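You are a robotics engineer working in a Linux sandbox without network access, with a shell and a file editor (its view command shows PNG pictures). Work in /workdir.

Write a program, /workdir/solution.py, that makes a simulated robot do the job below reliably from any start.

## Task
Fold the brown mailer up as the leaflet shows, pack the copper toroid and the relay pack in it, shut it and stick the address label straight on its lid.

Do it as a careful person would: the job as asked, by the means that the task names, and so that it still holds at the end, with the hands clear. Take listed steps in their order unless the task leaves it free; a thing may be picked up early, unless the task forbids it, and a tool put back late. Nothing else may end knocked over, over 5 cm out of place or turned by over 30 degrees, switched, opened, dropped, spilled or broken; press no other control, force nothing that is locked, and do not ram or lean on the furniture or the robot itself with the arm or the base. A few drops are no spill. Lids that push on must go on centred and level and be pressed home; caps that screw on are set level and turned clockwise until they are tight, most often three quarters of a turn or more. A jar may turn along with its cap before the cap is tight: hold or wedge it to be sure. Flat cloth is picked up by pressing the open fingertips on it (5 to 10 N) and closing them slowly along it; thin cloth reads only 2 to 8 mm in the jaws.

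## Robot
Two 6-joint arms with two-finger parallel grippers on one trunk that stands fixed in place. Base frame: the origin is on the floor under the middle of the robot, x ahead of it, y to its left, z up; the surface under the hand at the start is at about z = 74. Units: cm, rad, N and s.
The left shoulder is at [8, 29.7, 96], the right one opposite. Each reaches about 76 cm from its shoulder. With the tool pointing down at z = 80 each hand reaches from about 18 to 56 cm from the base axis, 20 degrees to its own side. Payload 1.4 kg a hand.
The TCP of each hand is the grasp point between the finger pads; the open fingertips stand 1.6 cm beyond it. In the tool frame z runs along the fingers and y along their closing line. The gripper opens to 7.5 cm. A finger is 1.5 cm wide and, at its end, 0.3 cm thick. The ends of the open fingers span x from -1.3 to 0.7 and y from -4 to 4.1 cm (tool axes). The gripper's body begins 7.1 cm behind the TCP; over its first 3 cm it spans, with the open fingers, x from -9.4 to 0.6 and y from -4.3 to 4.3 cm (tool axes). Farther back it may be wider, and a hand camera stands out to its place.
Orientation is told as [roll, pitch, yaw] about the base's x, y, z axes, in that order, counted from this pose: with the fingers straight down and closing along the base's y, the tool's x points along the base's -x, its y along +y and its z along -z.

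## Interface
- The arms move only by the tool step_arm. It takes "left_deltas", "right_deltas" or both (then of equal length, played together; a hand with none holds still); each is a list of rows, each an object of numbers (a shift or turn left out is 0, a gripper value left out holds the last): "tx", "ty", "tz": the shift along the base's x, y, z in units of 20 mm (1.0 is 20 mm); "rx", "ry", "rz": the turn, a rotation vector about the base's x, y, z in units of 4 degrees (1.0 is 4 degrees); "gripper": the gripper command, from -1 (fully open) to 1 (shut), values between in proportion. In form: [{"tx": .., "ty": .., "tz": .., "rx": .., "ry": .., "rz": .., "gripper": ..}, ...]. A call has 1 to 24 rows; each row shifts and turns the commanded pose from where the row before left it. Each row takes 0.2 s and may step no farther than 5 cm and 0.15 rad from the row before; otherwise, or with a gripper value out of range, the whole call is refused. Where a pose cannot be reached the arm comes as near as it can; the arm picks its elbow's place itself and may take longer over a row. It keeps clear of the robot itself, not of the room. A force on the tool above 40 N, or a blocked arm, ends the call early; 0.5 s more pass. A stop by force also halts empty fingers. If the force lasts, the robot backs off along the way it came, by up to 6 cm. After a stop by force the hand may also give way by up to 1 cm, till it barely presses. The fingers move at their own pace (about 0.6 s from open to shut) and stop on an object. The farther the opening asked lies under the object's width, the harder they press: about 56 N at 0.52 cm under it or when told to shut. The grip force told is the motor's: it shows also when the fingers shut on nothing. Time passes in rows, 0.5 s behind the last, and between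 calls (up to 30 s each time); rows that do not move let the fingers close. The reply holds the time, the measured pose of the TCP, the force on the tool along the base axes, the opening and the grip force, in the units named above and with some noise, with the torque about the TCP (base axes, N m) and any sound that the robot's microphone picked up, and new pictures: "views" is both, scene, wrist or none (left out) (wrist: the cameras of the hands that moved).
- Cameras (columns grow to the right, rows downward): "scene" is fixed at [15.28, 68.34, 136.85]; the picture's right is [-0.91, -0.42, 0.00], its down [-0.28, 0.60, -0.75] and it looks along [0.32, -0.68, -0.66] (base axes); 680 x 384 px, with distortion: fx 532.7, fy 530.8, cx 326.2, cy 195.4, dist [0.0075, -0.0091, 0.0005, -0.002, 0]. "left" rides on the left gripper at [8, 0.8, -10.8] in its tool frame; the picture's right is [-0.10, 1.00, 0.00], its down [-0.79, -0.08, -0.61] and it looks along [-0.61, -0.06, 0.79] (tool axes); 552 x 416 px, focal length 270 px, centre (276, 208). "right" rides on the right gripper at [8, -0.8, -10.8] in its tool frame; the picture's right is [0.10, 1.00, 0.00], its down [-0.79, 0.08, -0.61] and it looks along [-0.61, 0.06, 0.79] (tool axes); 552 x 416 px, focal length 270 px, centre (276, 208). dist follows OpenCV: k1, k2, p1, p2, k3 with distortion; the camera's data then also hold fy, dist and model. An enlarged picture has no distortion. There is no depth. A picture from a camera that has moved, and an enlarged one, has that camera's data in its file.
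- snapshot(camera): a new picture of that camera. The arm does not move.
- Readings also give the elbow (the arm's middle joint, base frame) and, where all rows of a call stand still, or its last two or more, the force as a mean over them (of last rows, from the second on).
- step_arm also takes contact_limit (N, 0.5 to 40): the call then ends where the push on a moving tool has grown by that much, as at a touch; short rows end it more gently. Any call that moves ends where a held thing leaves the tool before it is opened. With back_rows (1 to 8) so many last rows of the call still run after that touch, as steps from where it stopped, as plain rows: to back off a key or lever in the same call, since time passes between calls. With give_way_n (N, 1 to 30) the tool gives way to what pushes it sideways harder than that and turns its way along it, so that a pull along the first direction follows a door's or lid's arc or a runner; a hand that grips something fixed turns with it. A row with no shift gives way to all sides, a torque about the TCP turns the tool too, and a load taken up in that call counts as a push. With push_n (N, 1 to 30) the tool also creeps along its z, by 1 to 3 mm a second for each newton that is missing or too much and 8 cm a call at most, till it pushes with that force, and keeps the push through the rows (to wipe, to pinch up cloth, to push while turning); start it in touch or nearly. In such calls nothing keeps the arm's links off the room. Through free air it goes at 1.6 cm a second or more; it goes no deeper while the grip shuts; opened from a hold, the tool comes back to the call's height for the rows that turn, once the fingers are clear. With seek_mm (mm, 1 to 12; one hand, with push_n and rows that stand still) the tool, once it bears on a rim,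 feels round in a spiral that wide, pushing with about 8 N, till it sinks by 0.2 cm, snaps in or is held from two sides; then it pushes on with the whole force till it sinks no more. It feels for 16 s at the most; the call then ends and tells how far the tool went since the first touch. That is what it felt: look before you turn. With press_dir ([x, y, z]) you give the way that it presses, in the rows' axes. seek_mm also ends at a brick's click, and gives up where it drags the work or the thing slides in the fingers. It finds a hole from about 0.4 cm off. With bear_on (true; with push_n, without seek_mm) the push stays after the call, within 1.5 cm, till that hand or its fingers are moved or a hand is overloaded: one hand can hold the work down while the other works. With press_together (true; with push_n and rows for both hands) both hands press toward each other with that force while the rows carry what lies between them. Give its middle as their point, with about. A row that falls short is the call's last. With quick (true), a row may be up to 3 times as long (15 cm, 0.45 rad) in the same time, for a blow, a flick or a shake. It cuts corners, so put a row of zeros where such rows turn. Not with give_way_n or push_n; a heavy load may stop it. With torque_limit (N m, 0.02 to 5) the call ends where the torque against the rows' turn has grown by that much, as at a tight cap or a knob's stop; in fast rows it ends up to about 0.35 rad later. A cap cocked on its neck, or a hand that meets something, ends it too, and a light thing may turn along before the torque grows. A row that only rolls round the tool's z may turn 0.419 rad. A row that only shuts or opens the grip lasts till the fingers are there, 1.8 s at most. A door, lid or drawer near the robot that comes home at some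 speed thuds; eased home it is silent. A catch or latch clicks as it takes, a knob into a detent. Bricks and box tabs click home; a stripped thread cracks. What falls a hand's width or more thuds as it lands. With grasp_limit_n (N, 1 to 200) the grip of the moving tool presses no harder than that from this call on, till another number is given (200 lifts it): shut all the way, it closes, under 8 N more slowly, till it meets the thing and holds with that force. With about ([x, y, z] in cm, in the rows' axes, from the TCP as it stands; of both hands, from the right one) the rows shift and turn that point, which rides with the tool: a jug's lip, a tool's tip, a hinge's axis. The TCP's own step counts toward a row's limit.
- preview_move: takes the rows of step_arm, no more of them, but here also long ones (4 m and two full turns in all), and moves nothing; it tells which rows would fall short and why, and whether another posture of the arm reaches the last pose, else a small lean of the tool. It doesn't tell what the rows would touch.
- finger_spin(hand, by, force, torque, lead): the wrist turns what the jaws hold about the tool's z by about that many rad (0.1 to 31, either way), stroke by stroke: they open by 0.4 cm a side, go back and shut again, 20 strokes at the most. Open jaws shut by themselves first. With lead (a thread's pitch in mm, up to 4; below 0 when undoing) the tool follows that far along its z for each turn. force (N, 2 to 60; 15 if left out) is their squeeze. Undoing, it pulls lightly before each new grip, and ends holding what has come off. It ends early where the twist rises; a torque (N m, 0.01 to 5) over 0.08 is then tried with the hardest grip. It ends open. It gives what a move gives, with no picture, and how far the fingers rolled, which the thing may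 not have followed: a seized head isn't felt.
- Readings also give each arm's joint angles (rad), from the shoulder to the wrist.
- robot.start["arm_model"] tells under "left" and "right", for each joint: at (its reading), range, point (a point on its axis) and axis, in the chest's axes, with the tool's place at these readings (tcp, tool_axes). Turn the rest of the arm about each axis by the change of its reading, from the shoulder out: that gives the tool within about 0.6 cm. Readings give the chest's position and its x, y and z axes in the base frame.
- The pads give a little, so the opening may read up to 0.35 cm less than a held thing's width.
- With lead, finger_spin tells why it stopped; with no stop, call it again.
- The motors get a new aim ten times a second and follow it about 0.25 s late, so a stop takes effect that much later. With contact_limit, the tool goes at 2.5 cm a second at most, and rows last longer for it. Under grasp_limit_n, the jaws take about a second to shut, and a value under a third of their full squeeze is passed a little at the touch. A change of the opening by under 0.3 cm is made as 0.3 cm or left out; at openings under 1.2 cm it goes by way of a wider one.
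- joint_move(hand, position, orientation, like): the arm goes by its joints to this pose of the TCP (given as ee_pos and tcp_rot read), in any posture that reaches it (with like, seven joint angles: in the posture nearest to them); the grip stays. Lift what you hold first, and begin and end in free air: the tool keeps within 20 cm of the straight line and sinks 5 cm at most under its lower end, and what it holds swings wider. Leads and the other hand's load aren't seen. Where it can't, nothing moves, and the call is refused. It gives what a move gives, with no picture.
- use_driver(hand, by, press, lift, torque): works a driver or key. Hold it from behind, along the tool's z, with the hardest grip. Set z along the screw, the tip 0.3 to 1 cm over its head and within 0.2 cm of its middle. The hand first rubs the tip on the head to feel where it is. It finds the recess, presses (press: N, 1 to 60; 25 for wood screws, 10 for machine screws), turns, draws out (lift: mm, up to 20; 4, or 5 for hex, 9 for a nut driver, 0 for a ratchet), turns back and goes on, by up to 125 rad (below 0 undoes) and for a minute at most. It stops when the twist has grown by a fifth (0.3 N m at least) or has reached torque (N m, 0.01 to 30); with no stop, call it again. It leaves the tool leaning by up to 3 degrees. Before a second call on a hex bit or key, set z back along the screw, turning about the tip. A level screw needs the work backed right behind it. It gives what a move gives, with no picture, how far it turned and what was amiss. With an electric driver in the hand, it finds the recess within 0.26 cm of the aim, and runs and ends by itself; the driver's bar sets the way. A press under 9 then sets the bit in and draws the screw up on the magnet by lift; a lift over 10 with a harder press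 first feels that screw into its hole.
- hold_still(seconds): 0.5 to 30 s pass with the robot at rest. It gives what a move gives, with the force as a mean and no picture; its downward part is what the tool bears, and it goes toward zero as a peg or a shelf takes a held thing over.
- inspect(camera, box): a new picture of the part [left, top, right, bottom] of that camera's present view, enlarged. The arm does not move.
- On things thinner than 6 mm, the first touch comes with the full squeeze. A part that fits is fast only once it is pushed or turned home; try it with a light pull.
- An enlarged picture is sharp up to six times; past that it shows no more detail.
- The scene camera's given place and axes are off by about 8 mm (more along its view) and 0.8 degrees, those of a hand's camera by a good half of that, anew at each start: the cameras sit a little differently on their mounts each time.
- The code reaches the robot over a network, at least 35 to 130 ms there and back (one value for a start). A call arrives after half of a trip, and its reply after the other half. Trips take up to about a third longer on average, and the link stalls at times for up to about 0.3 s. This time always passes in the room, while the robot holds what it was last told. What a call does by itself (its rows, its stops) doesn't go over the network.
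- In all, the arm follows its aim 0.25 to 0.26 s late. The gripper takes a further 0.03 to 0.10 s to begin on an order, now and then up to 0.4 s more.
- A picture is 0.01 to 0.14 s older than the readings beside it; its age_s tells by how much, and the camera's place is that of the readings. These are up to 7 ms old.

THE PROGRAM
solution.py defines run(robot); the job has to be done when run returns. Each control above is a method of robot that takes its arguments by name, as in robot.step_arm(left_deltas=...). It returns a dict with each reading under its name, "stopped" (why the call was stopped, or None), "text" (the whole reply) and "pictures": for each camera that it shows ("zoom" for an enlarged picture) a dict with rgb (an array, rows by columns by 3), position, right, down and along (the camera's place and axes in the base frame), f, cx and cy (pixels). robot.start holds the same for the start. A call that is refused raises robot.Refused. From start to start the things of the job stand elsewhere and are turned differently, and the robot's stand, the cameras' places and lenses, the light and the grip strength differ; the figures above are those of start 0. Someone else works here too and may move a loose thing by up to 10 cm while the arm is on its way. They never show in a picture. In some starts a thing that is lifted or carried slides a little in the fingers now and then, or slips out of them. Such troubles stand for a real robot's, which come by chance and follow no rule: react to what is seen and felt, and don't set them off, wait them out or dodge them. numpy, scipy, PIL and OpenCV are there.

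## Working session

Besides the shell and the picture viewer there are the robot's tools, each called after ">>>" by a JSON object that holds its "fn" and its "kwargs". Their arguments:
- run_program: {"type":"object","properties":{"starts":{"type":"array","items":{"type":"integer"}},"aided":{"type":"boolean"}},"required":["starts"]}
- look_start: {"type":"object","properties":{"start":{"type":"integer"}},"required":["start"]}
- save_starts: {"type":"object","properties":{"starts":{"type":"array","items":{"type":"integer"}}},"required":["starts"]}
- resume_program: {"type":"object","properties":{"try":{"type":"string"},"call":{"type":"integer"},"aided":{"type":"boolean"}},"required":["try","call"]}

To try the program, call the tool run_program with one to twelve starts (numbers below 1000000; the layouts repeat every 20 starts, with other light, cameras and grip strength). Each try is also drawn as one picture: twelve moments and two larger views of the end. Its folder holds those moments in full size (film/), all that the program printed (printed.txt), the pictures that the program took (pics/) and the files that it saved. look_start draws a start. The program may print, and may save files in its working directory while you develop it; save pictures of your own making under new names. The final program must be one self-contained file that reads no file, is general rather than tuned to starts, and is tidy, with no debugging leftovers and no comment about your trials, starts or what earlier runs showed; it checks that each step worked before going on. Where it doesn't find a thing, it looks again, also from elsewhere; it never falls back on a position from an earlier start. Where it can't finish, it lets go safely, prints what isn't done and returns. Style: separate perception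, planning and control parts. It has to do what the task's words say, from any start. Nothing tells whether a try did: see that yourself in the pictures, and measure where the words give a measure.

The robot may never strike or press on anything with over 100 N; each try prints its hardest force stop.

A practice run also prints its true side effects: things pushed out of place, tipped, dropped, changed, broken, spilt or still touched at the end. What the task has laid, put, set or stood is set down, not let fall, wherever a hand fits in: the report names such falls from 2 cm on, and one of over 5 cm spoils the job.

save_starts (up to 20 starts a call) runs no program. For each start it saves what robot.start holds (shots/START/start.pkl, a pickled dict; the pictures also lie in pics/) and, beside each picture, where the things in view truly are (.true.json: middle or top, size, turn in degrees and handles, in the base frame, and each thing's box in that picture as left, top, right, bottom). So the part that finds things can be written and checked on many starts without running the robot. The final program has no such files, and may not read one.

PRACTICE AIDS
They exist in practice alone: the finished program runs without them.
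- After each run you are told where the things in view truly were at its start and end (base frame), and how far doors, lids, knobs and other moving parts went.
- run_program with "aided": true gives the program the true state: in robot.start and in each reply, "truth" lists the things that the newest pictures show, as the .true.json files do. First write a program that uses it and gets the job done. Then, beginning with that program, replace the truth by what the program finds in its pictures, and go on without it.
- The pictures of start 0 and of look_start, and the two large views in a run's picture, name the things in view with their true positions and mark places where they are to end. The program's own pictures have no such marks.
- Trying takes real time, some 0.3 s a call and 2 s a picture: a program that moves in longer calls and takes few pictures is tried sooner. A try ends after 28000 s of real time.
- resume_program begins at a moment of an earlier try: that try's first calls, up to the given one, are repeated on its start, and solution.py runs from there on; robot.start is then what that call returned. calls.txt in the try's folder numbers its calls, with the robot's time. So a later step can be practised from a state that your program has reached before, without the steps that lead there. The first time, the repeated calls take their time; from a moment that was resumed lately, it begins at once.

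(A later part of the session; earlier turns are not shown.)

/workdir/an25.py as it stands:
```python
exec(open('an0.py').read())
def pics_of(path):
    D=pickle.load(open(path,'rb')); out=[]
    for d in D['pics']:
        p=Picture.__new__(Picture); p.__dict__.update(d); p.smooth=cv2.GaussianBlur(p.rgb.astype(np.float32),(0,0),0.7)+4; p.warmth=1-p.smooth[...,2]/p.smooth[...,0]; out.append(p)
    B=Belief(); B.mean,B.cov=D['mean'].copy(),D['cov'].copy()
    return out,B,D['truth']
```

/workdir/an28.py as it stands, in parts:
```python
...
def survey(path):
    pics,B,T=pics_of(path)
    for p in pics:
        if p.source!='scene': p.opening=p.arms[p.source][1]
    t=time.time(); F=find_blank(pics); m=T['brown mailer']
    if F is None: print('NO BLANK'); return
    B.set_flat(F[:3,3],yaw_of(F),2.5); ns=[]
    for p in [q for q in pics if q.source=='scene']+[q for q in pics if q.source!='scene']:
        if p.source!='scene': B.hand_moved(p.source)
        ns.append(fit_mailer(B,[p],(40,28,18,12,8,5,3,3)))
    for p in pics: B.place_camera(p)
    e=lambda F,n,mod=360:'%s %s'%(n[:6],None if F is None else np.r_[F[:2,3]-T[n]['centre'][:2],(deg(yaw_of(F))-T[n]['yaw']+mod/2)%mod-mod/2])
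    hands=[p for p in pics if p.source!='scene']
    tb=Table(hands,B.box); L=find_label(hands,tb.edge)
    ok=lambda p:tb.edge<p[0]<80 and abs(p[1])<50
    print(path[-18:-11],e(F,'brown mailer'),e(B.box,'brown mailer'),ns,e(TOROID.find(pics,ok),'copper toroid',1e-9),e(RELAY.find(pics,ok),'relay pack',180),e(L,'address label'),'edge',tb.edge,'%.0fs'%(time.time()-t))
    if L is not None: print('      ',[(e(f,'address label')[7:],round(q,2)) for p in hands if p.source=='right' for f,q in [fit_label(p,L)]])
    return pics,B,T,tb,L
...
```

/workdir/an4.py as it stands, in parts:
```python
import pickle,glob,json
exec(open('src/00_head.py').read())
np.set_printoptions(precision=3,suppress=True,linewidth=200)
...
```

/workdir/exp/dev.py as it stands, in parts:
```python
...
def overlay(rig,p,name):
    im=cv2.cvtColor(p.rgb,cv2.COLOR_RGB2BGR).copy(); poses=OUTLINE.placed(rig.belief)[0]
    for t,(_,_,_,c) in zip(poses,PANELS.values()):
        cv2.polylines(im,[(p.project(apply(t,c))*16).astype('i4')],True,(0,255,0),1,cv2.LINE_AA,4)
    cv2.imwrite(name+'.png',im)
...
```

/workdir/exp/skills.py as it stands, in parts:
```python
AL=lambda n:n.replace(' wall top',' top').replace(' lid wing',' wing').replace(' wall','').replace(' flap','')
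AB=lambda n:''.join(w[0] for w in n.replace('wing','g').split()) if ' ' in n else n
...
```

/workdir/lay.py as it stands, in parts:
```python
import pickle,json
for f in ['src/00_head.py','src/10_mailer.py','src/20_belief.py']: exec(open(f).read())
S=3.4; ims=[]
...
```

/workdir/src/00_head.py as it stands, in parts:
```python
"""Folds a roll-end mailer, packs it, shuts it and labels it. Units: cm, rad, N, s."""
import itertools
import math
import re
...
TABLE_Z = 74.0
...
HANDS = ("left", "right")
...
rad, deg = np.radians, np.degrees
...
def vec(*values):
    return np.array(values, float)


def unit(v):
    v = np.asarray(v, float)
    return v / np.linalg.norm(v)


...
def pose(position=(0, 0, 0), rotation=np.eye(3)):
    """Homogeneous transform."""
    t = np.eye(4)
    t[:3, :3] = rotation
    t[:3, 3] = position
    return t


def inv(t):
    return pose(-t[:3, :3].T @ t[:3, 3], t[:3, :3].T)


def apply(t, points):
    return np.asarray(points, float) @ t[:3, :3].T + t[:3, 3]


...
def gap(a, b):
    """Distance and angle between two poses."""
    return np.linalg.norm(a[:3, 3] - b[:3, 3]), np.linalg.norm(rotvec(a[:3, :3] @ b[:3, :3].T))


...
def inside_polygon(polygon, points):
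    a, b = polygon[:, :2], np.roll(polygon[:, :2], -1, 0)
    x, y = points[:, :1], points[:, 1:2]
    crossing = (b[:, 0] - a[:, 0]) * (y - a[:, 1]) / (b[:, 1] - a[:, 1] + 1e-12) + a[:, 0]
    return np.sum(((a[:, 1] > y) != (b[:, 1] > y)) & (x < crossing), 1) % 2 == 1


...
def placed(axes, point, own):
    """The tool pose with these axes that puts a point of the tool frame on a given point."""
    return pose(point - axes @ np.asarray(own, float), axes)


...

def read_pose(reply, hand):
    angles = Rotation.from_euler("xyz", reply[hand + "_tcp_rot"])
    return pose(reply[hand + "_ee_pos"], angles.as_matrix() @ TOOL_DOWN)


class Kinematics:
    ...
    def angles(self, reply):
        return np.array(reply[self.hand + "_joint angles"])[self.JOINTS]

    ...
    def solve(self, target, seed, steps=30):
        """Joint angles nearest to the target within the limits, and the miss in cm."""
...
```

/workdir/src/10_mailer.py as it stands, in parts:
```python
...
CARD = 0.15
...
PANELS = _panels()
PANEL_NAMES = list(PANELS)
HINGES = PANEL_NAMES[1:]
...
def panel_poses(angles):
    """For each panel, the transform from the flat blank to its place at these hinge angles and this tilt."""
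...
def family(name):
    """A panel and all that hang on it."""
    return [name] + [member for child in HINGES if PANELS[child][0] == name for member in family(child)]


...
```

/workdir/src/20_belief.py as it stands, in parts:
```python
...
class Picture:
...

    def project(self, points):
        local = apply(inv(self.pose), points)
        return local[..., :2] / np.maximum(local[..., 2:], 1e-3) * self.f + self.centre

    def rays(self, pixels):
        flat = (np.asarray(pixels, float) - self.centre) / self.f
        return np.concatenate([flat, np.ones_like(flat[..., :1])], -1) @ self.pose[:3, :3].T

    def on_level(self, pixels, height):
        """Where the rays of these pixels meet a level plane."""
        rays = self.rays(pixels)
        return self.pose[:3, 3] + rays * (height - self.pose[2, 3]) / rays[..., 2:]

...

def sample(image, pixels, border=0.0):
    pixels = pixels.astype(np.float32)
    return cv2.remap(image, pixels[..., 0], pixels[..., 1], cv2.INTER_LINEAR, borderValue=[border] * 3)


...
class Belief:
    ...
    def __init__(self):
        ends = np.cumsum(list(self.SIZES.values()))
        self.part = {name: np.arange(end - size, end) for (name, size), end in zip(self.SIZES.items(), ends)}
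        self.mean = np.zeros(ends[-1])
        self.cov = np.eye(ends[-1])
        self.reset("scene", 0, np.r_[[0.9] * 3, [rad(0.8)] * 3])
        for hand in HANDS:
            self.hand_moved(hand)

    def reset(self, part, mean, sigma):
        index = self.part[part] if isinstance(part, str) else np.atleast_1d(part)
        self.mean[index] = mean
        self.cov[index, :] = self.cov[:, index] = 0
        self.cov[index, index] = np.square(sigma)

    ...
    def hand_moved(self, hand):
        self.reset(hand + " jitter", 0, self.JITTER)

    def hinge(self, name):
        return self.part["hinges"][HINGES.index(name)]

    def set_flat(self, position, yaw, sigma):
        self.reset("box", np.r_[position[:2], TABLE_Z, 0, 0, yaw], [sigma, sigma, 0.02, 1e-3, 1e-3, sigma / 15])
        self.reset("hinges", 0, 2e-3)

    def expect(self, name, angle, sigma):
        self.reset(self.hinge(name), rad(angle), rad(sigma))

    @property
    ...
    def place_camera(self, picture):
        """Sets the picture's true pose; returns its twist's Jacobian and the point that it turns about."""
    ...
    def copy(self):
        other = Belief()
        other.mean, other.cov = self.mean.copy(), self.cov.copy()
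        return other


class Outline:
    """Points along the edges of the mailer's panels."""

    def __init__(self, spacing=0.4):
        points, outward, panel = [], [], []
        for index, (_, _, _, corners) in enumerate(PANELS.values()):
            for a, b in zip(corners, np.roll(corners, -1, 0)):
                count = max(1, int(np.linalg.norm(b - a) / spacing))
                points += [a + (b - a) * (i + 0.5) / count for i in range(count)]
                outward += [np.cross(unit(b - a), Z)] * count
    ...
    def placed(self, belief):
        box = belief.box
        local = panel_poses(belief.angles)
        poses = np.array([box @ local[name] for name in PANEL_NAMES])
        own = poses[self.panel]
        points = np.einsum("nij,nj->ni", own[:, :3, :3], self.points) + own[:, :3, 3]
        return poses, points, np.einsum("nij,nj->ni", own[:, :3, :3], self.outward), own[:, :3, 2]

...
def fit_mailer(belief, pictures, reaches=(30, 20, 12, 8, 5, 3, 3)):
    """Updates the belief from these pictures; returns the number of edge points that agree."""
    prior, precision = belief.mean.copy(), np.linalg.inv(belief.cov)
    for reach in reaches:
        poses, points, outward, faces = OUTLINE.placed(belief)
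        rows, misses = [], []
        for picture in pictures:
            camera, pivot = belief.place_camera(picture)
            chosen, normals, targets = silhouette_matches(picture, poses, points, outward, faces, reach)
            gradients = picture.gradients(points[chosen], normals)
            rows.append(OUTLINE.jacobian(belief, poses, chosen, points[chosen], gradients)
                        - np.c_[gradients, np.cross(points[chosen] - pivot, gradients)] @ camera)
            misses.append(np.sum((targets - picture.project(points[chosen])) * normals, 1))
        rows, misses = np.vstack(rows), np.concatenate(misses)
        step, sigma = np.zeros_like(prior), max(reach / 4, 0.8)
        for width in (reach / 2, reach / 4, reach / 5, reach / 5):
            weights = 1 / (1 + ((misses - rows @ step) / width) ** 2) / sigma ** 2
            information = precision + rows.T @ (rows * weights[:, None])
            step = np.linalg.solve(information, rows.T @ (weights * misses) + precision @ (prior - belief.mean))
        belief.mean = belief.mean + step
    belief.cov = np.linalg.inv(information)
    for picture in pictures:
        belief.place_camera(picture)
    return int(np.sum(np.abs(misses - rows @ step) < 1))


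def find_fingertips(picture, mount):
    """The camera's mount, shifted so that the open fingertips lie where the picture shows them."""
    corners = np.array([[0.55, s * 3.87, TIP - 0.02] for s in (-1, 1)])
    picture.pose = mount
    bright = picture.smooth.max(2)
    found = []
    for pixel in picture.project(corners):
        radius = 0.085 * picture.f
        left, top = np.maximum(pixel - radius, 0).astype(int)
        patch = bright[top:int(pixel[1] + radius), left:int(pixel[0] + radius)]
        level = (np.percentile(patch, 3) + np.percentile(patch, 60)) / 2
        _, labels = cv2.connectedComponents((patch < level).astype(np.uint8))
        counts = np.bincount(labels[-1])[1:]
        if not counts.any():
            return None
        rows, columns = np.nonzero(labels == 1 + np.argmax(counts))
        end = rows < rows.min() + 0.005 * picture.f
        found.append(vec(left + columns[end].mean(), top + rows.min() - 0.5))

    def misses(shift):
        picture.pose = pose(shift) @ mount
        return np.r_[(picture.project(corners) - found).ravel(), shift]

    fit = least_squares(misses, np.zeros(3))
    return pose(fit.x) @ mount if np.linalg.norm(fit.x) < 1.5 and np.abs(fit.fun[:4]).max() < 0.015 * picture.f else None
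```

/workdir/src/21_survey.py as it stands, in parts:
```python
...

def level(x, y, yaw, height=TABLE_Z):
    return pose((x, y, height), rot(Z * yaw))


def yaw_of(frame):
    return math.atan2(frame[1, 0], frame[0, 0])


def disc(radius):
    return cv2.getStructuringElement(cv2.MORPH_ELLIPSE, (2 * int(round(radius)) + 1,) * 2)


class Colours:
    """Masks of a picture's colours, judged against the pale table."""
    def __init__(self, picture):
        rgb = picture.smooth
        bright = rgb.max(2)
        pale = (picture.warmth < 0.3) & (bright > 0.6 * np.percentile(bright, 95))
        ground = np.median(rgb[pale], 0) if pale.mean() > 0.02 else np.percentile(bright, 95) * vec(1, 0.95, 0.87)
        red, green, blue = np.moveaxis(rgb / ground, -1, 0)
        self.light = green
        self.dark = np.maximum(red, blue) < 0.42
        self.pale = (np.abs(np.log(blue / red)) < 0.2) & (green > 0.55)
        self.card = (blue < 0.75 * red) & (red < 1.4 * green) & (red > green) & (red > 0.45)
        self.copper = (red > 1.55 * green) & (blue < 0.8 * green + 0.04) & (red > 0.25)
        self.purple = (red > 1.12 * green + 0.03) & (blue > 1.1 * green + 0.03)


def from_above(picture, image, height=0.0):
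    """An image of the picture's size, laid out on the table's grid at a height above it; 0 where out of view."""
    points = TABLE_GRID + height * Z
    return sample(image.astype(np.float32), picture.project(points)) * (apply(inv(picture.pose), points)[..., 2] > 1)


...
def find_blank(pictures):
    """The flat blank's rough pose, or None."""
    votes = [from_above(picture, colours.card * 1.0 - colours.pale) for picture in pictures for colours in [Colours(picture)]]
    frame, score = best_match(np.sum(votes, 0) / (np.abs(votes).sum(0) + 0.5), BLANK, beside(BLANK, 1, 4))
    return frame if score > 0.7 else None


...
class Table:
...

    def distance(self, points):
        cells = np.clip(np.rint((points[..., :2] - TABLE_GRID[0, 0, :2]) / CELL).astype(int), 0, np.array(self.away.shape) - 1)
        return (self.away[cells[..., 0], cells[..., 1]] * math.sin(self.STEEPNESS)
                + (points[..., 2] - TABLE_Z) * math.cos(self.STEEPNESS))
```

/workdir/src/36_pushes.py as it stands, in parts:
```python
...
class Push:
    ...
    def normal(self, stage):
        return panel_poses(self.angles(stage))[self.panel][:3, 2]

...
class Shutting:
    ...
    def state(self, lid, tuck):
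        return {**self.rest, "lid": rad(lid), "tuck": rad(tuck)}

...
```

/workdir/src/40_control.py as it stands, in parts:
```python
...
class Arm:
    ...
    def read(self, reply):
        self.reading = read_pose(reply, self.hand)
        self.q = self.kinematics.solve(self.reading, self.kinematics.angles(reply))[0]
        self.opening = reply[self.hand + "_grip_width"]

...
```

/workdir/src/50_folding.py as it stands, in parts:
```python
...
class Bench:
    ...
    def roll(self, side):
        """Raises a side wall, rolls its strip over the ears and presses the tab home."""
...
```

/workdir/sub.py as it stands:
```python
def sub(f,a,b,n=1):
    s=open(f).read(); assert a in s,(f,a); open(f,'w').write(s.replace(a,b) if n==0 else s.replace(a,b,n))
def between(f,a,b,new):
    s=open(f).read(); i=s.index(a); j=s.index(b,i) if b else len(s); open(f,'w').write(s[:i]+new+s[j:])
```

View /workdir/v/a.jpg

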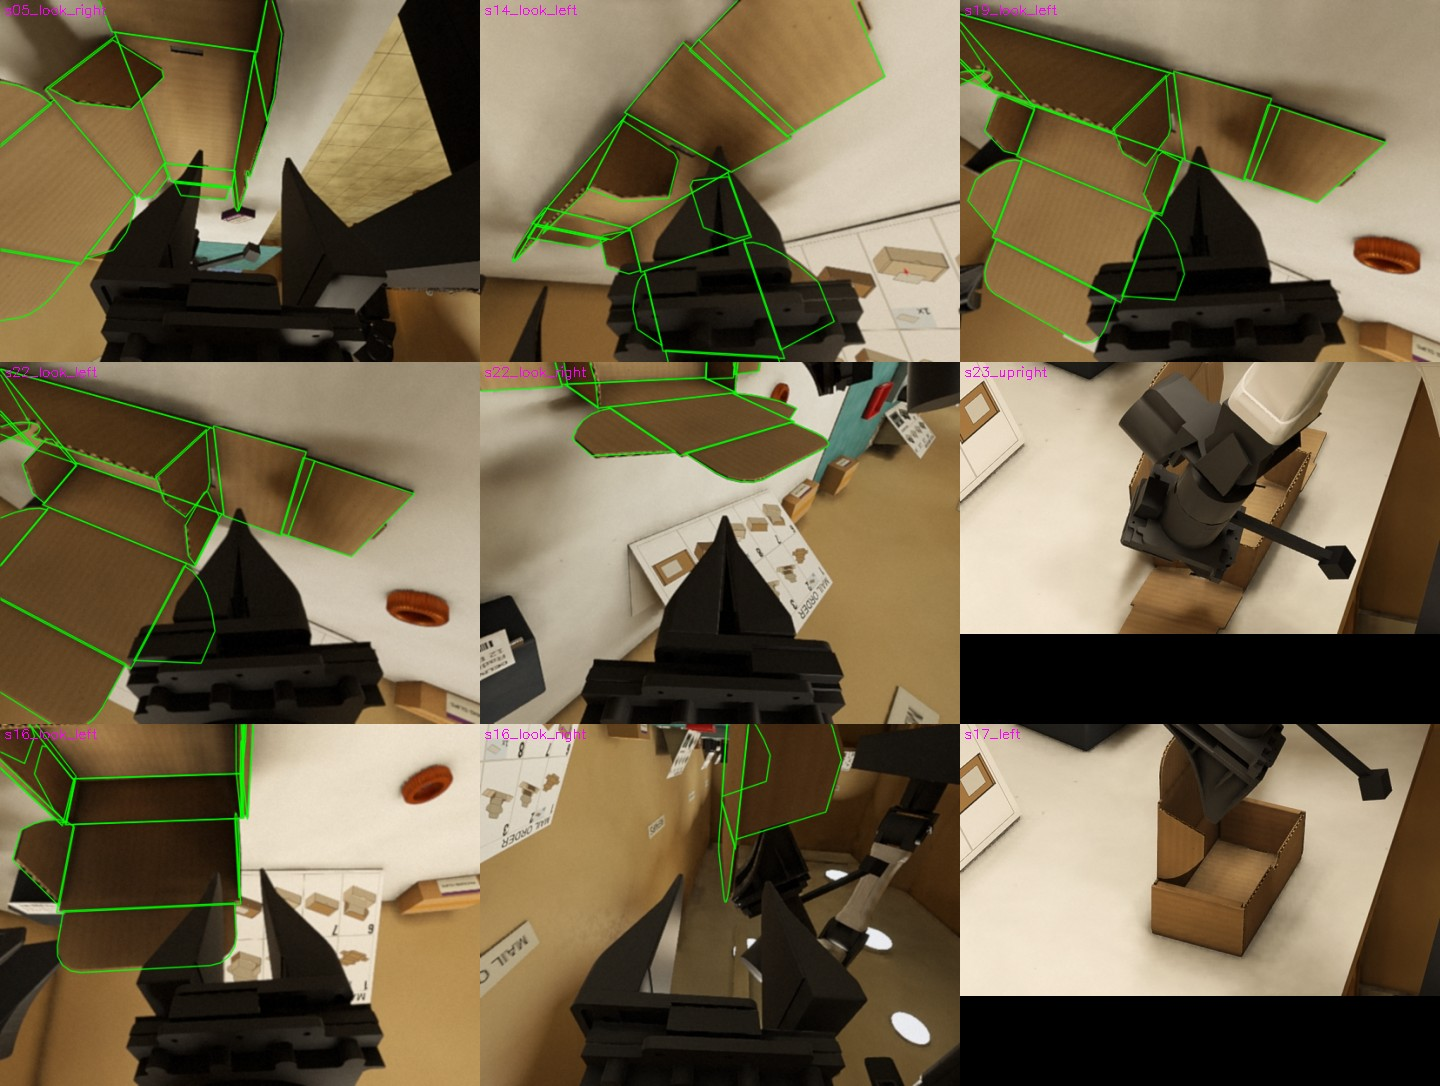

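```bash
cd /workdir && cp -r src old/src_ctx13 && python3 - <<'E'
from sub import *
s=open('src/20_belief.py').read()
a=s.index('class Outline:'); b=s.index('def find_fingertips')
open('src/20_belief.py','w').write(s[:a]+s[b:])
t=open('src/21_survey.py').read()
a=t.index('def disc(radius)'); b=t.index('def from_above')
colours=t[a:b]; t=t[:a]+t[b:]
t=t.replace('for picture in pictures for colours in [Colours(picture)]]','for picture in pictures]').replace('from_above(picture, colours.card * 1.0 - colours.pale)','from_above(picture, picture.colours.card * 1.0 - picture.colours.pale)').replace('Colours(picture)','picture.colours')
open('src/21_survey.py','w').write(t)
colours=colours.replace("        self.pale =","        self.robot = (bright < 85) & (blue > 0.66 * red)\n        self.pale =").replace("(red > green) & (red > 0.45)","(red > green) & (red > 0.45)\n        self.brown = (blue < 0.7 * red) & (red < 1.6 * green)")
sub('src/20_belief.py','def sample(image',colours+'def sample(image')
sub('src/20_belief.py','    def project(self, points):','''    @functools.cached_property
    def colours(self):
        return Colours(self)

    def project(self, points):''')
sub('src/00_head.py','import itertools\n','import functools\nimport itertools\n')
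E
cat > src/22_tracking.py <<'E'
# ---------------------------------------------------------------- perception: the mailer's edges


class Outline:
    """Points along the edges of the mailer's panels."""

    def __init__(self, spacing=0.4):
        points, outward, panel = [], [], []
        for index, (_, _, _, corners) in enumerate(PANELS.values()):
            for a, b in zip(corners, np.roll(corners, -1, 0)):
                count = max(1, int(np.linalg.norm(b - a) / spacing))
                points += [a + (b - a) * (i + 0.5) / count for i in range(count)]
                outward += [np.cross(unit(b - a), Z)] * count
                panel += [index] * count
        self.points, self.outward, self.panel = np.array(points), np.array(outward), np.array(panel)
        self.carries = np.array([[name in family(hinge) for hinge in HINGES] for name in PANEL_NAMES])


OUTLINE = Outline()


class Model:
    """The mailer at a pose and a set of hinge angles."""

    def __init__(self, box, angles):
        local = panel_poses(angles)
        self.poses = np.array([box @ local[name] for name in PANEL_NAMES])
        own = self.poses[OUTLINE.panel]
        self.points = np.einsum("nij,nj->ni", own[:, :3, :3], OUTLINE.points) + own[:, :3, 3]
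        self.outward, self.faces = np.einsum("nij,nj->ni", own[:, :3, :3], OUTLINE.outward), own[:, :3, 2]

    def first_hit(self, eye, rays):
        """For each ray, the depth at which it first meets a panel (inf for none), and that panel's normal."""
        nearest, normals = np.full(len(rays), np.inf), np.zeros_like(rays)
        for t, (_, _, _, corners) in zip(self.poses, PANELS.values()):
            start, way = (eye - t[:3, 3]) @ t[:3, :3], rays @ t[:3, :3]
            depth = (CARD / 2 - start[2]) / np.where(np.abs(way[:, 2]) < 1e-9, 1e-9, way[:, 2])
            spots = (start + depth[:, None] * way)[:, :2]
            near = np.flatnonzero((depth > 0) & (depth < nearest)
                                  & np.all((spots > corners.min(0)[:2]) & (spots < corners.max(0)[:2]), 1))
            hit = near[inside_polygon(corners, spots[near])] if len(near) else near
            nearest[hit], normals[hit] = depth[hit], t[:3, 2]
        return nearest, normals

    def jacobian(self, belief, chosen, gradients):
        """Rows for residuals with these gradients at some outline points, over the mailer's part of the state."""
        points = self.points[chosen]
        rows = np.zeros((len(points), len(belief.mean)))
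        rows[:, belief.part["box"]] = np.c_[gradients, np.cross(points - self.poses[0, :3, 3], gradients)]
        for j, name in enumerate(HINGES):
            _, pivot, axis, _ = PANELS[name]
            t = self.poses[j + 1]
            lever = np.cross(points - apply(t, pivot), gradients) @ (t[:3, :3] @ axis)
            rows[:, belief.hinge(name)] = lever * OUTLINE.carries[OUTLINE.panel[chosen], j]
        return rows


class Edges:
    """The outline points that a picture should show as an edge, with their pixels and outward normals there."""

    def __init__(self, picture, model, among=slice(None)):
        self.picture, eye = picture, picture.pose[:3, 3]
        chosen = np.arange(len(model.points))[among]
        depth = apply(inv(picture.pose), model.points[chosen])[:, 2]
        pixels = picture.project(model.points[chosen])
        chosen, depth, pixels = (a[(depth > 3) & np.all((pixels > 3) & (pixels < picture.size - 4), 1)] for a in (chosen, depth, pixels))
        points, outward, faces = model.points[chosen], model.outward[chosen], model.faces[chosen]
        tangents = picture.project(points + 0.05 * np.cross(faces, outward)) - pixels
        normals = tangents[:, ::-1] * [1, -1] / (np.linalg.norm(tangents, axis=1, keepdims=True) + 1e-9)
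        normals *= np.sign(np.sum(normals * (picture.project(points + 0.05 * outward) - pixels), 1))[:, None]
        scale = picture.f / depth
        probes = pixels + normals * scale[:, None] * vec(0, 0.1, 0.5)[:, None, None]
        hits, behind = model.first_hit(eye, picture.rays(probes.reshape(-1, 2)))
        hits, behind = hits.reshape(3, -1), behind.reshape(3, -1, 3)
        skyline = np.isinf(hits[1:]).all(0)
        stands_out = (hits[1] > depth + 1) | (np.abs(np.sum(behind[2] * faces, 1)) < 0.85)
        keep = skyline | ((hits[0] > depth - 0.3) & (hits[2] > depth - 1) & np.isfinite(hits[2]) & stands_out)
        self.chosen, self.pixels, self.normals, self.scale, self.skyline = (a[keep] for a in (chosen, pixels, normals, scale, skyline))

    def across(self, image, offsets, border=0.0):
        """An image's values at these offsets (pixels) along each normal."""
        if not len(self.chosen):
            return np.zeros((0, np.shape(offsets)[-1]))
        return sample(image.astype(np.float32), self.pixels[:, None] + self.normals[:, None] * offsets[..., None], border)

    def strengths(self, reach):
        """Offsets, and at each how clear an edge the picture has there (1 is barely clear), where it is not hidden."""
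        picture, offsets = self.picture, np.arange(-reach - 2, reach + 2.1, 0.5)
        warmth, light = self.across(picture.warmth, offsets, np.nan), self.across(np.log(picture.colours.light), offsets, np.nan)
        hidden = self.across(picture.colours.hidden, offsets, 1.0) > 0
        cooler = np.nan_to_num(warmth[:, :-4] - warmth[:, 4:]) * (warmth[:, 4:] < 0.3) / 0.07
        shaded = np.nan_to_num(np.abs(light[:, :-4] - light[:, 4:])) * (np.minimum(warmth[:, :-4], warmth[:, 4:]) > 0.36) / 0.12
        clear = ~(hidden[:, :-4] | hidden[:, 4:])
        return offsets[2:-2], np.where(self.skyline[:, None], cooler, np.minimum(shaded, 5)) * clear, clear[:, clear.shape[1] // 2]

    def matches(self, reach):
        """For the points with a clear edge within reach: their places in these arrays, and that edge's offset."""
        offsets, strengths, seen = self.strengths(reach)
        rows = np.arange(len(strengths))
        best = np.clip(np.argmax(strengths * np.exp(-0.5 * (offsets / reach) ** 2), 1), 2, len(offsets) - 3)
        near = np.maximum(np.stack([strengths[rows, best + k] for k in range(-2, 3)], 1), 0)
        good = np.flatnonzero((strengths[rows, best] > 1) & seen & (self.skyline | (reach <= 12)))
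        return good, (offsets[best] + 0.5 * (near @ np.arange(-2, 3)) / (near.sum(1) + 1e-9))[good]

    def support(self):
        """Evidence for the edges being where they are drawn, less that of the table showing inside them."""
        offsets, strengths, seen = self.strengths(3)
        found = np.clip(strengths * np.exp(-0.5 * (offsets / 3) ** 2) / 1.5, 0, 1).max(1, initial=0)
        bare = self.across(self.picture.colours.pale, -0.3 * self.scale[:, None])[:, 0] * self.skyline
        beyond = self.across(self.picture.colours.pale, 0.4 * self.scale[:, None])[:, 0]
        return np.sum((found - np.where(self.skyline & (beyond == 0), 0.1, 0.35) - bare) * seen)

    def contradictions(self, table):
        """How many probes beside the silhouette show table for card or card for table, and how many tell either."""
        colours, sides = self.picture.colours, 0.7 * self.scale[:, None] * [-1, 1]
        pale, brown = self.across(colours.pale, sides) > 0.5, self.across(colours.brown, sides) > 0.5
        ground = self.picture.on_level(self.pixels + self.normals * sides[:, 1:], TABLE_Z)
        telling = (self.skyline & table.shows_bare(ground) & (self.picture.rays(self.pixels)[:, 2] < 0) & (pale | brown).all(1))
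        return vec(np.sum(telling & (pale[:, 0] | brown[:, 1])), np.sum(telling))


def fit_mailer(belief, pictures, reaches=(20, 12, 8, 5, 3, 3)):
    """Updates the belief from these pictures; returns the number of edge points that agree."""
    prior, precision = belief.mean.copy(), np.linalg.inv(belief.cov)
    for reach in reaches:
        model, rows, misses, trust = Model(belief.box, belief.angles), [], [], []
        for picture in pictures:
            camera, pivot = belief.place_camera(picture)
            edges = Edges(picture, model)
            good, offsets = edges.matches(reach)
            chosen = edges.chosen[good]
            gradients = picture.gradients(model.points[chosen], edges.normals[good])
            rows.append(model.jacobian(belief, chosen, gradients)
                        - np.c_[gradients, np.cross(model.points[chosen] - pivot, gradients)] @ camera)
            misses.append(offsets)
            trust.append(np.where(edges.skyline[good], 1, 0.15) * min(1.0, (14 / np.median(np.r_[edges.scale, 1])) ** 2))
        rows, misses, trust = np.vstack(rows), np.concatenate(misses), np.concatenate(trust)
        step, sigma = np.zeros_like(prior), max(reach / 4, 0.8)
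        for width in (reach / 2, reach / 4, reach / 5, reach / 5):
            weights = trust / (1 + ((misses - rows @ step) / width) ** 2) / sigma ** 2
            information = precision + rows.T @ (rows * weights[:, None])
            step = np.linalg.solve(information, rows.T @ (weights * misses) + precision @ (prior - belief.mean))
        belief.mean = belief.mean + step
    belief.cov = np.linalg.inv(information)
    for picture in pictures:
        belief.place_camera(picture)
    return int(np.sum(np.abs(misses - rows @ step) < 1))


def search_hinge(belief, pictures, name):
    """Sets a hinge's angle to the one that these pictures bear out best, with a slight liking for the expected one."""
    expected, carried = belief.angles[name], OUTLINE.carries[OUTLINE.panel, HINGES.index(name)]

    def score(angle):
        model = Model(belief.box, {**belief.angles, name: angle})
        return sum(Edges(picture, model, carried).support() for picture in pictures) - 4 * min(1.0, abs(angle - expected) / rad(30))

    step = 2 if len(family(name)) > 2 else 3
    belief.expect(name, deg(max(rad(np.arange(-6, 132, step)), key=score)), 3)


def relocate(belief, pictures, span=13.0):
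    """Moves the mailer to where the pictures show card within its silhouette and table around it, if that is elsewhere."""
    box, model = belief.box, Model(belief.box, belief.angles)
    shifts = np.arange(-span, span + 0.1, 1.0)
    frames = np.array([box @ level(x, y, yaw, 0) for yaw in rad(np.arange(-45, 46, 5)) for x in shifts for y in shifts] + [box])
    scores = np.zeros(len(frames))
    for picture in pictures:
        edges = Edges(picture, model)
        evidence = np.float32(picture.colours.brown * 1.0 - picture.colours.pale)
        pixels, normals, scale = (a[edges.skyline][::3] for a in (edges.pixels, edges.normals, edges.scale))
        for beyond in (-0.8, 0.8, 2.0) if len(pixels) else ():
            points = picture.pose[:3, 3] + picture.rays(pixels + normals * beyond * scale[:, None]) * (picture.f / scale)[:, None]
            moved = apply(inv(box), points) @ np.swapaxes(frames[:, :3, :3], 1, 2) + frames[:, None, :3, 3]
            scores += sample(evidence, picture.project(moved)).sum(1) * (1 if beyond < 0 else -0.5)
    best = frames[np.argmax(scores)]
    if scores[-1] < 0.8 * scores.max():
        belief.put(best, 1.0, 4)


def out_of_place(belief, pictures, table):
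    """Whether these pictures contradict the mailer's believed silhouette."""
    model = Model(belief.box, belief.angles)
    against, telling = sum(Edges(picture, model).contradictions(table) for picture in pictures)
    return against > 8 + 0.3 * telling
E
python3 - <<'E'
from sub import *
sub('src/20_belief.py',"        self.robot = (bright < 85) & (blue > 0.66 * red)\n","        self.hidden = cv2.dilate(np.uint8((bright < 85) & (blue > 0.66 * red)), np.ones((5, 5)))\n")
sub('src/20_belief.py','''    def set_flat(self, position, yaw, sigma):
        self.reset("box", np.r_[position[:2], TABLE_Z, 0, 0, yaw], [sigma, sigma, 0.02, 1e-3, 1e-3, sigma / 15])
        self.reset("hinges", 0, 2e-3)
''','''    def put(self, frame, shift, turn):
        """Takes the mailer to lie on the table in this frame, within so many cm and degrees."""
        self.reset("box", np.r_[frame[:2, 3], TABLE_Z, 0, 0, yaw_of(frame)], [shift, shift, 0.02, 1e-3, 1e-3, rad(turn)])
''')
sub('src/20_belief.py','        for hand in HANDS:\n            self.hand_moved(hand)\n\n    def reset','        self.reset("hinges", 0, 2e-3)\n        for hand in HANDS:\n            self.hand_moved(hand)\n\n    def reset')
t=open('src/21_survey.py').read(); a=t.index('def level('); b=t.index('def from_above'); part=t[a:b]; open('src/21_survey.py','w').write(t[:a]+t[b:])
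sub('src/00_head.py','def read_pose(',part+'def read_pose(')
sub('src/21_survey.py','''    def distance(self, points):
        cells =''','''    def shows_bare(self, points):
        """Whether the bare table would be seen at these points of its plane."""
        return (points[..., 0] > self.edge + 1.5) & (np.abs(points[..., 1]) < 48) & (self.distance(points) > 1)

    def distance(self, points):
        cells =''')
sub('exp/dev.py','poses=OUTLINE.placed(rig.belief)[0]','poses=Model(rig.belief.box,rig.belief.angles).poses')
sub('an28.py','B.set_flat(F[:3,3],yaw_of(F),2.5)','B.put(F,2.5,10)')
E
cat > an30.py <<'E'
exec(open('an25.py').read())
AL=lambda n:n.replace(' wall top',' top').replace(' lid wing',' wing').replace(' wall','').replace(' flap','')
AB=lambda n:''.join(w[0] for w in n.replace('wing','g').split()) if ' ' in n else n
class TB:
    def shows_bare(s,p): return (p[...,0]>23.5)&(p[...,0]<66)&(abs(p[...,1])<48)
for path in sum([sorted(glob.glob('runs/%s_start14/k*.pkl'%r)) for r in sys.argv[1:]],[]):
    pics,B,T=pics_of(path); m=T.get('brown mailer'); A={AL(n):t['now'] for n,t in T.items() if 'now' in t and AL(n) in HINGES}
    err=lambda:'   -   ' if m is None else np.r_[B.box[:2,3]-m['centre'][:2],(deg(yaw_of(B.box))-m['yaw'])]
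    herr=lambda:' '.join('%s%+d'%(AB(n),deg(B.angles[n])-v) for n,v in A.items() if abs(deg(B.angles[n])-v)>3)
    e0,h0=err(),herr(); t=time.time(); n=fit_mailer(B,pics); M=Model(B.box,B.angles)
    print(path[5:8],path[-12:-9],''.join(p.source[0] for p in pics),n,e0,err(),'[',h0,'] -> [',herr(),']',sum(Edges(p,M).contradictions(TB()) for p in pics).astype(int))
E
python3 an30.py 090 095 096 098 108
```

```text
090 k01 rl 375 [-0.1 -0.1  0.2] [-0.1 -0.1  0.3] [  ] -> [  ] [ 34 302]
090 k02 l 146 [-0.2  0.4  0. ] [-0.2 -0.1  0.2] [  ] -> [  ] [ 29 152]
090 k03 lr 227 [-0.2 -0.1  0.2] [-0.2 -0.1 -0.1] [  ] -> [  ] [ 20 245]
090 k05 r 113 [-0.1  0.3  1.9] [-0.2 -0.1 -0.5] [ rbe+3 back+8 ] -> [  ] [24 82]
090 k08 rl 208 [-0.4  0.1  2.2] [-0.1 -0.   0.5] [  ] -> [  ] [  9 256]
090 k11 rl 159 [-0.1 -0.   0.5] [-0.   0.   0.5] [  ] -> [  ] [ 25 246]
090 k14 rl 260 [0.1 0.1 1.3] [-0.1 -0.1  0.5] [  ] -> [  ] [  1 158]
095 k01 l 176 [0.1 0.1 1.3] [-0.2  0.1  0.7] [  ] -> [  ] [ 45 104]
095 k02 r 69 [-0.1 -0.  -0.3] [-0.2 -0.1  0.9] [  ] -> [  ] [ 1 35]
095 k05 r 217 [-0.2 -0.1  1. ] [-0.3  0.1  0.2] [ front+8 ] -> [  ] [ 19 122]
095 k06 l 84 [-0.9  0.2  1.1] [-0.4 -0.  -0.7] [  ] -> [  ] [10 44]
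095 k09 r 158 [-0.  -0.1 -0.4] [-0.1 -0.1  0.4] [  ] -> [  ] [ 22 135]
095 k10 l 141 [-0.1 -0.1  0.4] [-0.  -0.  -0.4] [  ] -> [  ] [ 20 100]
095 k14 l 170 [-0.1 -0.1  0.5] [-0.2 -0.   0.2] [  ] -> [  ] [ 19 150]
095 k15 r 137 [-0.2 -0.1  0.4] [-0.  -0.2  0.7] [  ] -> [  ] [  0 119]
095 k19 l 127 [-0.3 -0.2 -1.1] [-0.2  0.  -0.9] [  ] -> [  ] [  6 106]
095 k20 r 73 [-0.2  0.  -1. ] [-0.2  0.   0.1] [  ] -> [  ] [ 8 63]
095 k22 lr 347 [0. 0. 1.] [-0.1 -0.1  0.2] [  ] -> [  ] [ 20 246]
095 k24 l 175 [-0.2 -0.1  0.1] [-0.2 -0.   0.2] [  ] -> [  ] [ 6 84]
095 k25 r 160 [-0.1 -0.1 -0.9] [-0.1 -0.3  0. ] [  ] -> [  ] [  7 180]
095 k27 lr 255 [-0.4 -0.8  0. ] [-0.2 -0.2  0. ] [ rt+11 lfe+6 ri-11 ] -> [ rt+11 lfe+5 ri-11 ] [ 21 240]
095 k29 r 123 [-0.2 -0.3 -0.1] [-0.2 -0.1 -0.1] [ back-7 ] -> [ back-4 ] [ 30 118]
095 k30 l 195 [-0.8 -0.1  0. ] [-0.6  0.3 -1.1] [  ] -> [  ] [  1 175]
096 k01 r 96 [-0.2 -0.3 -0.1] [-0.2 -0.2 -0.1] [ back-7 ] -> [ back-6 ] [ 30 110]
096 k02 l 190 [-0.6 -0.1 -0.4] [-0.5  0.3 -1.1] [  ] -> [  ] [  1 167]
096 k04 lr 285 [-0.4  2.9 -1. ] [-0.2  0.4 -0.5] [ lt+7 li-7 ] -> [ lt+7 rt-3 li-7 ] [ 45 181]
096 k06 l 1 [ 0.   0.1 -0.6] [ 0.   0.1 -0.6] [  ] -> [  ] [0 0]
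096 k07 r 257 [-0.1  0.1  0.5] [0.1 0.  0. ] [  ] -> [  ] [ 92 168]
096 k10 lr 203 [ 0.2 -0.5  0.2] [-0.   0.   0.4] [ rg+3 tuck-7 ] -> [ tuck-7 ] [  2 103]
096 k12 r 31 [-0.2  0.1 -0.2] [-0.3  0.1 -0.2] [  ] -> [  ] [0 0]
096 k13 l 236 [-0.6  0.   0.9] [0.1 0.3 0.7] [  ] -> [  ] [115 237]
096 k16 lr 241 [0.3 0.3 1.5] [-0.3  0.2 -0.9] [ tuck-6 ] -> [ lg+5 tuck-6 ] [ 2 97]
098 k01 r 75 [-0.3  0.1 -1.2] [-0.2  0.  -1. ] [  ] -> [  ] [11 31]
098 k02 l 70 [-0.7  0.2 -0.1] [-0.3  0.3  0.8] [  ] -> [  ] [ 4 51]
098 k05 lr 244 [-0.1  0.2  0.1] [-0.2 -0.  -0.1] [  ] -> [  ] [ 14 107]
098 k07 r 96 [-0.2  0.  -0.2] [-0.2 -0.1 -0.3] [  ] -> [  ] [ 9 46]
098 k08 l 151 [-0.2 -0.  -0.2] [-0.2 -0.   0.4] [  ] -> [  ] [  8 106]
108 k01 l 129 [-0.2  0.  -0.2] [-0.1 -0.   0.1] [  ] -> [  ] [ 0 88]
108 k02 r 130 [-0.3  0.1 -0. ] [-0.1  0.2  0.1] [  ] -> [  ] [13 85]
```

```bash
cd /workdir && python3 - <<'E'
from sub import *
sub('src/22_tracking.py','0.7 * self.scale[:, None] * [-1, 1]','self.scale[:, None] * [-0.6, 1.2]')
sub('src/22_tracking.py','''        pale, brown = self.across(colours.pale, sides) > 0.5, self.across(colours.brown, sides) > 0.5
''','''        pale, brown = self.across(colours.pale, sides) > 0.5, self.across(colours.brown, sides) > 0.5
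        outside = np.isinf(self.model.first_hit(self.picture.pose[:3, 3], self.picture.rays(self.pixels + self.normals * sides[:, 1:]))[0])
        inside = np.isfinite(self.model.first_hit(self.picture.pose[:3, 3], self.picture.rays(self.pixels + self.normals * sides[:, :1]))[0])
''')
sub('src/22_tracking.py','telling = (self.skyline & table','telling = (inside & outside & self.skyline & table')
sub('src/22_tracking.py','self.picture, eye = picture, picture.pose[:3, 3]','self.picture, self.model, eye = picture, model, picture.pose[:3, 3]')
sub('src/20_belief.py','self.brown = (blue < 0.7 * red) & (red < 1.6 * green)','self.brown = (blue < 0.66 * red) & (red < 1.6 * green)')
E
cat > an31.py <<'E'
exec(open('an30.py').read().split('for path in')[0])
rng=np.random.default_rng(0)
for path in sum([sorted(glob.glob('runs/%s_start14/k*.pkl'%r)) for r in sys.argv[1:]],[]):
    pics,B,T=pics_of(path); m=T.get('brown mailer'); A={AL(n):t['now'] for n,t in T.items() if 'now' in t and AL(n) in HINGES}
    for n,v in A.items():
        if abs(deg(B.angles[n])-v)>3: B.expect(n,v,2)
    B0=B.copy(); fit_mailer(B,pics); c=lambda B:sum(Edges(p,Model(B.box,B.angles)).contradictions(TB()) for p in pics).astype(int)
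    out=[path[5:8],path[-12:-9],''.join(p.source[0] for p in pics),c(B)]
    for d in (3,9):
        C=B0.copy(); a=rng.uniform(0,6.3); C.mean[C.part['box'][[0,1,5]]]+=[d*np.cos(a),d*np.sin(a),rad(rng.uniform(-2,2)*d)]; C1=C.copy(); fit_mailer(C,pics); out+=['|',c(C),'%.1f'%gap(C.box,B.box)[0]]
        if len(pics)==2:
            for p in pics: C1.place_camera(p)
            relocate(C1,pics); fit_mailer(C1,pics); out.append('reloc %.1f'%gap(C1.box,B.box)[0])
    if len(pics)==2:
        for p in pics: B.place_camera(p)
        t=time.time()
        for n in A:
            if 'top' in n or 'inner' in n: continue
            C=B.copy(); C.expect(n,(A[n]+50)%100,5); search_hinge(C,pics,n)
            if abs(deg(C.angles[n])-A[n])>4: out.append('%s %d/%d'%(AB(n),deg(C.angles[n]),A[n]))
        out.append('%.0fs'%(time.time()-t))
    print(*out)
E
python3 an31.py 090 095 096 098
```

```text
090 k01 rl [  5 149] | [175 196] 2.9 reloc 0.0 | [322 329] 9.0 reloc 0.1 rfe 3/-1 lg -6/0 5s
090 k02 l [ 0 61] | [ 0 61] 0.2 | [ 99 101] 8.0
090 k03 lr [  4 146] | [ 80 124] 3.0 reloc 0.1 | [56 64] 9.0 reloc 0.1 rbe -6/0 lbe 123/0 4s
090 k05 r [14 47] | [42 52] 2.6 | [2 3] 8.2
090 k08 rl [  2 260] | [ 25 246] 1.4 reloc 0.0 | [184 184] 9.2 reloc 0.0 lo 50/0 lbe 51/0 5s
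090 k11 rl [  9 265] | [179 200] 3.0 reloc 0.0 | [ 92 110] 9.0 reloc 0.0 rg 21/0 tuck 51/0 lbe 72/0 5s
090 k14 rl [  0 133] | [ 63 141] 2.1 reloc 0.0 | [248 249] 9.1 reloc 0.0 front 96/80 rg 21/0 5s
095 k01 l [ 3 66] | [38 72] 2.8 | [122 127] 8.9
095 k02 r [ 3 29] | [38 45] 3.0 | [0 0] 8.9
095 k05 r [11 95] | [ 95 116] 2.3 | [129 132] 9.0
095 k06 l [ 7 40] | [48 48] 3.4 | [6 6] 9.3
095 k09 r [ 14 157] | [ 92 124] 2.6 | [89 91] 8.9
095 k10 l [ 1 92] | [ 67 110] 2.3 | [71 74] 9.0
095 k14 l [  1 207] | [  0 192] 0.2 | [52 66] 9.2
095 k15 r [  0 117] | [30 99] 2.4 | [81 83] 9.2
095 k19 l [  2 160] | [  2 159] 0.1 | [179 181] 8.4
095 k20 r [ 6 58] | [36 45] 2.7 | [71 83] 8.9
095 k22 lr [ 10 278] | [ 49 249] 1.5 reloc 0.0 | [88 98] 8.9 reloc 0.0 lbe 102/97 5s
095 k24 l [ 4 80] | [ 96 105] 3.0 | [86 89] 9.0
095 k25 r [  1 180] | [ 95 158] 2.5 | [117 117] 9.1
095 k27 lr [ 13 243] | [175 305] 3.9 reloc 0.1 | [167 167] 9.5 reloc 0.0 rfe 119/89 front 96/89 rg 39/0 rbe 105/89 lg 6/0 lid 32/0 6s
095 k29 r [18 82] | [106 113] 2.9 | [103 104] 9.0
095 k30 l [  1 144] | [  0 136] 0.8 | [109 109] 8.9
096 k01 r [13 77] | [145 150] 3.0 | [115 115] 9.0
096 k02 l [  0 144] | [  1 135] 0.8 | [140 167] 8.9
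096 k04 lr [ 12 170] | [192 195] 4.3 reloc 0.4 | [139 215] 5.8 reloc 0.4 rfe 39/89 lfe 119/89 lo 100/89 ro 82/89 lg 12/0 lbe 126/89 rbe 129/89 4s
096 k06 l [0 0] | [0 0] 3.0 | [0 0] 9.0
096 k07 r [ 37 129] | [ 83 112] 2.2 | [107 107] 8.6
096 k10 lr [  0 108] | [107 107] 3.7 reloc 0.0 | [116 116] 9.4 reloc 0.0 rg 93/88 tuck 51/0 rfe 99/89 rbe 99/89 4s
096 k12 r [0 0] | [0 0] 3.0 | [0 0] 9.0
096 k13 l [ 41 157] | [178 222] 2.6 | [127 127] 8.4
096 k16 lr [ 1 86] | [109 109] 4.0 reloc 0.1 | [196 197] 9.0 reloc 2.5 lg 96/89 tuck 45/-1 lfe 105/89 rbe 51/89 3s
098 k01 r [ 9 31] | [55 64] 3.0 | [7 7] 9.0
098 k02 l [ 2 53] | [ 2 94] 2.8 | [28 28] 9.1
098 k05 lr [ 0 90] | [  6 103] 1.1 reloc 0.0 | [218 218] 9.0 reloc 1.0 rfe 126/89 lg 84/88 rg 33/88 tuck 48/60 5s
098 k07 r [ 7 41] | [ 6 19] 2.9 | [114 114] 9.0
098 k08 l [ 0 97] | [ 96 112] 2.6 | [55 55] 9.6
```

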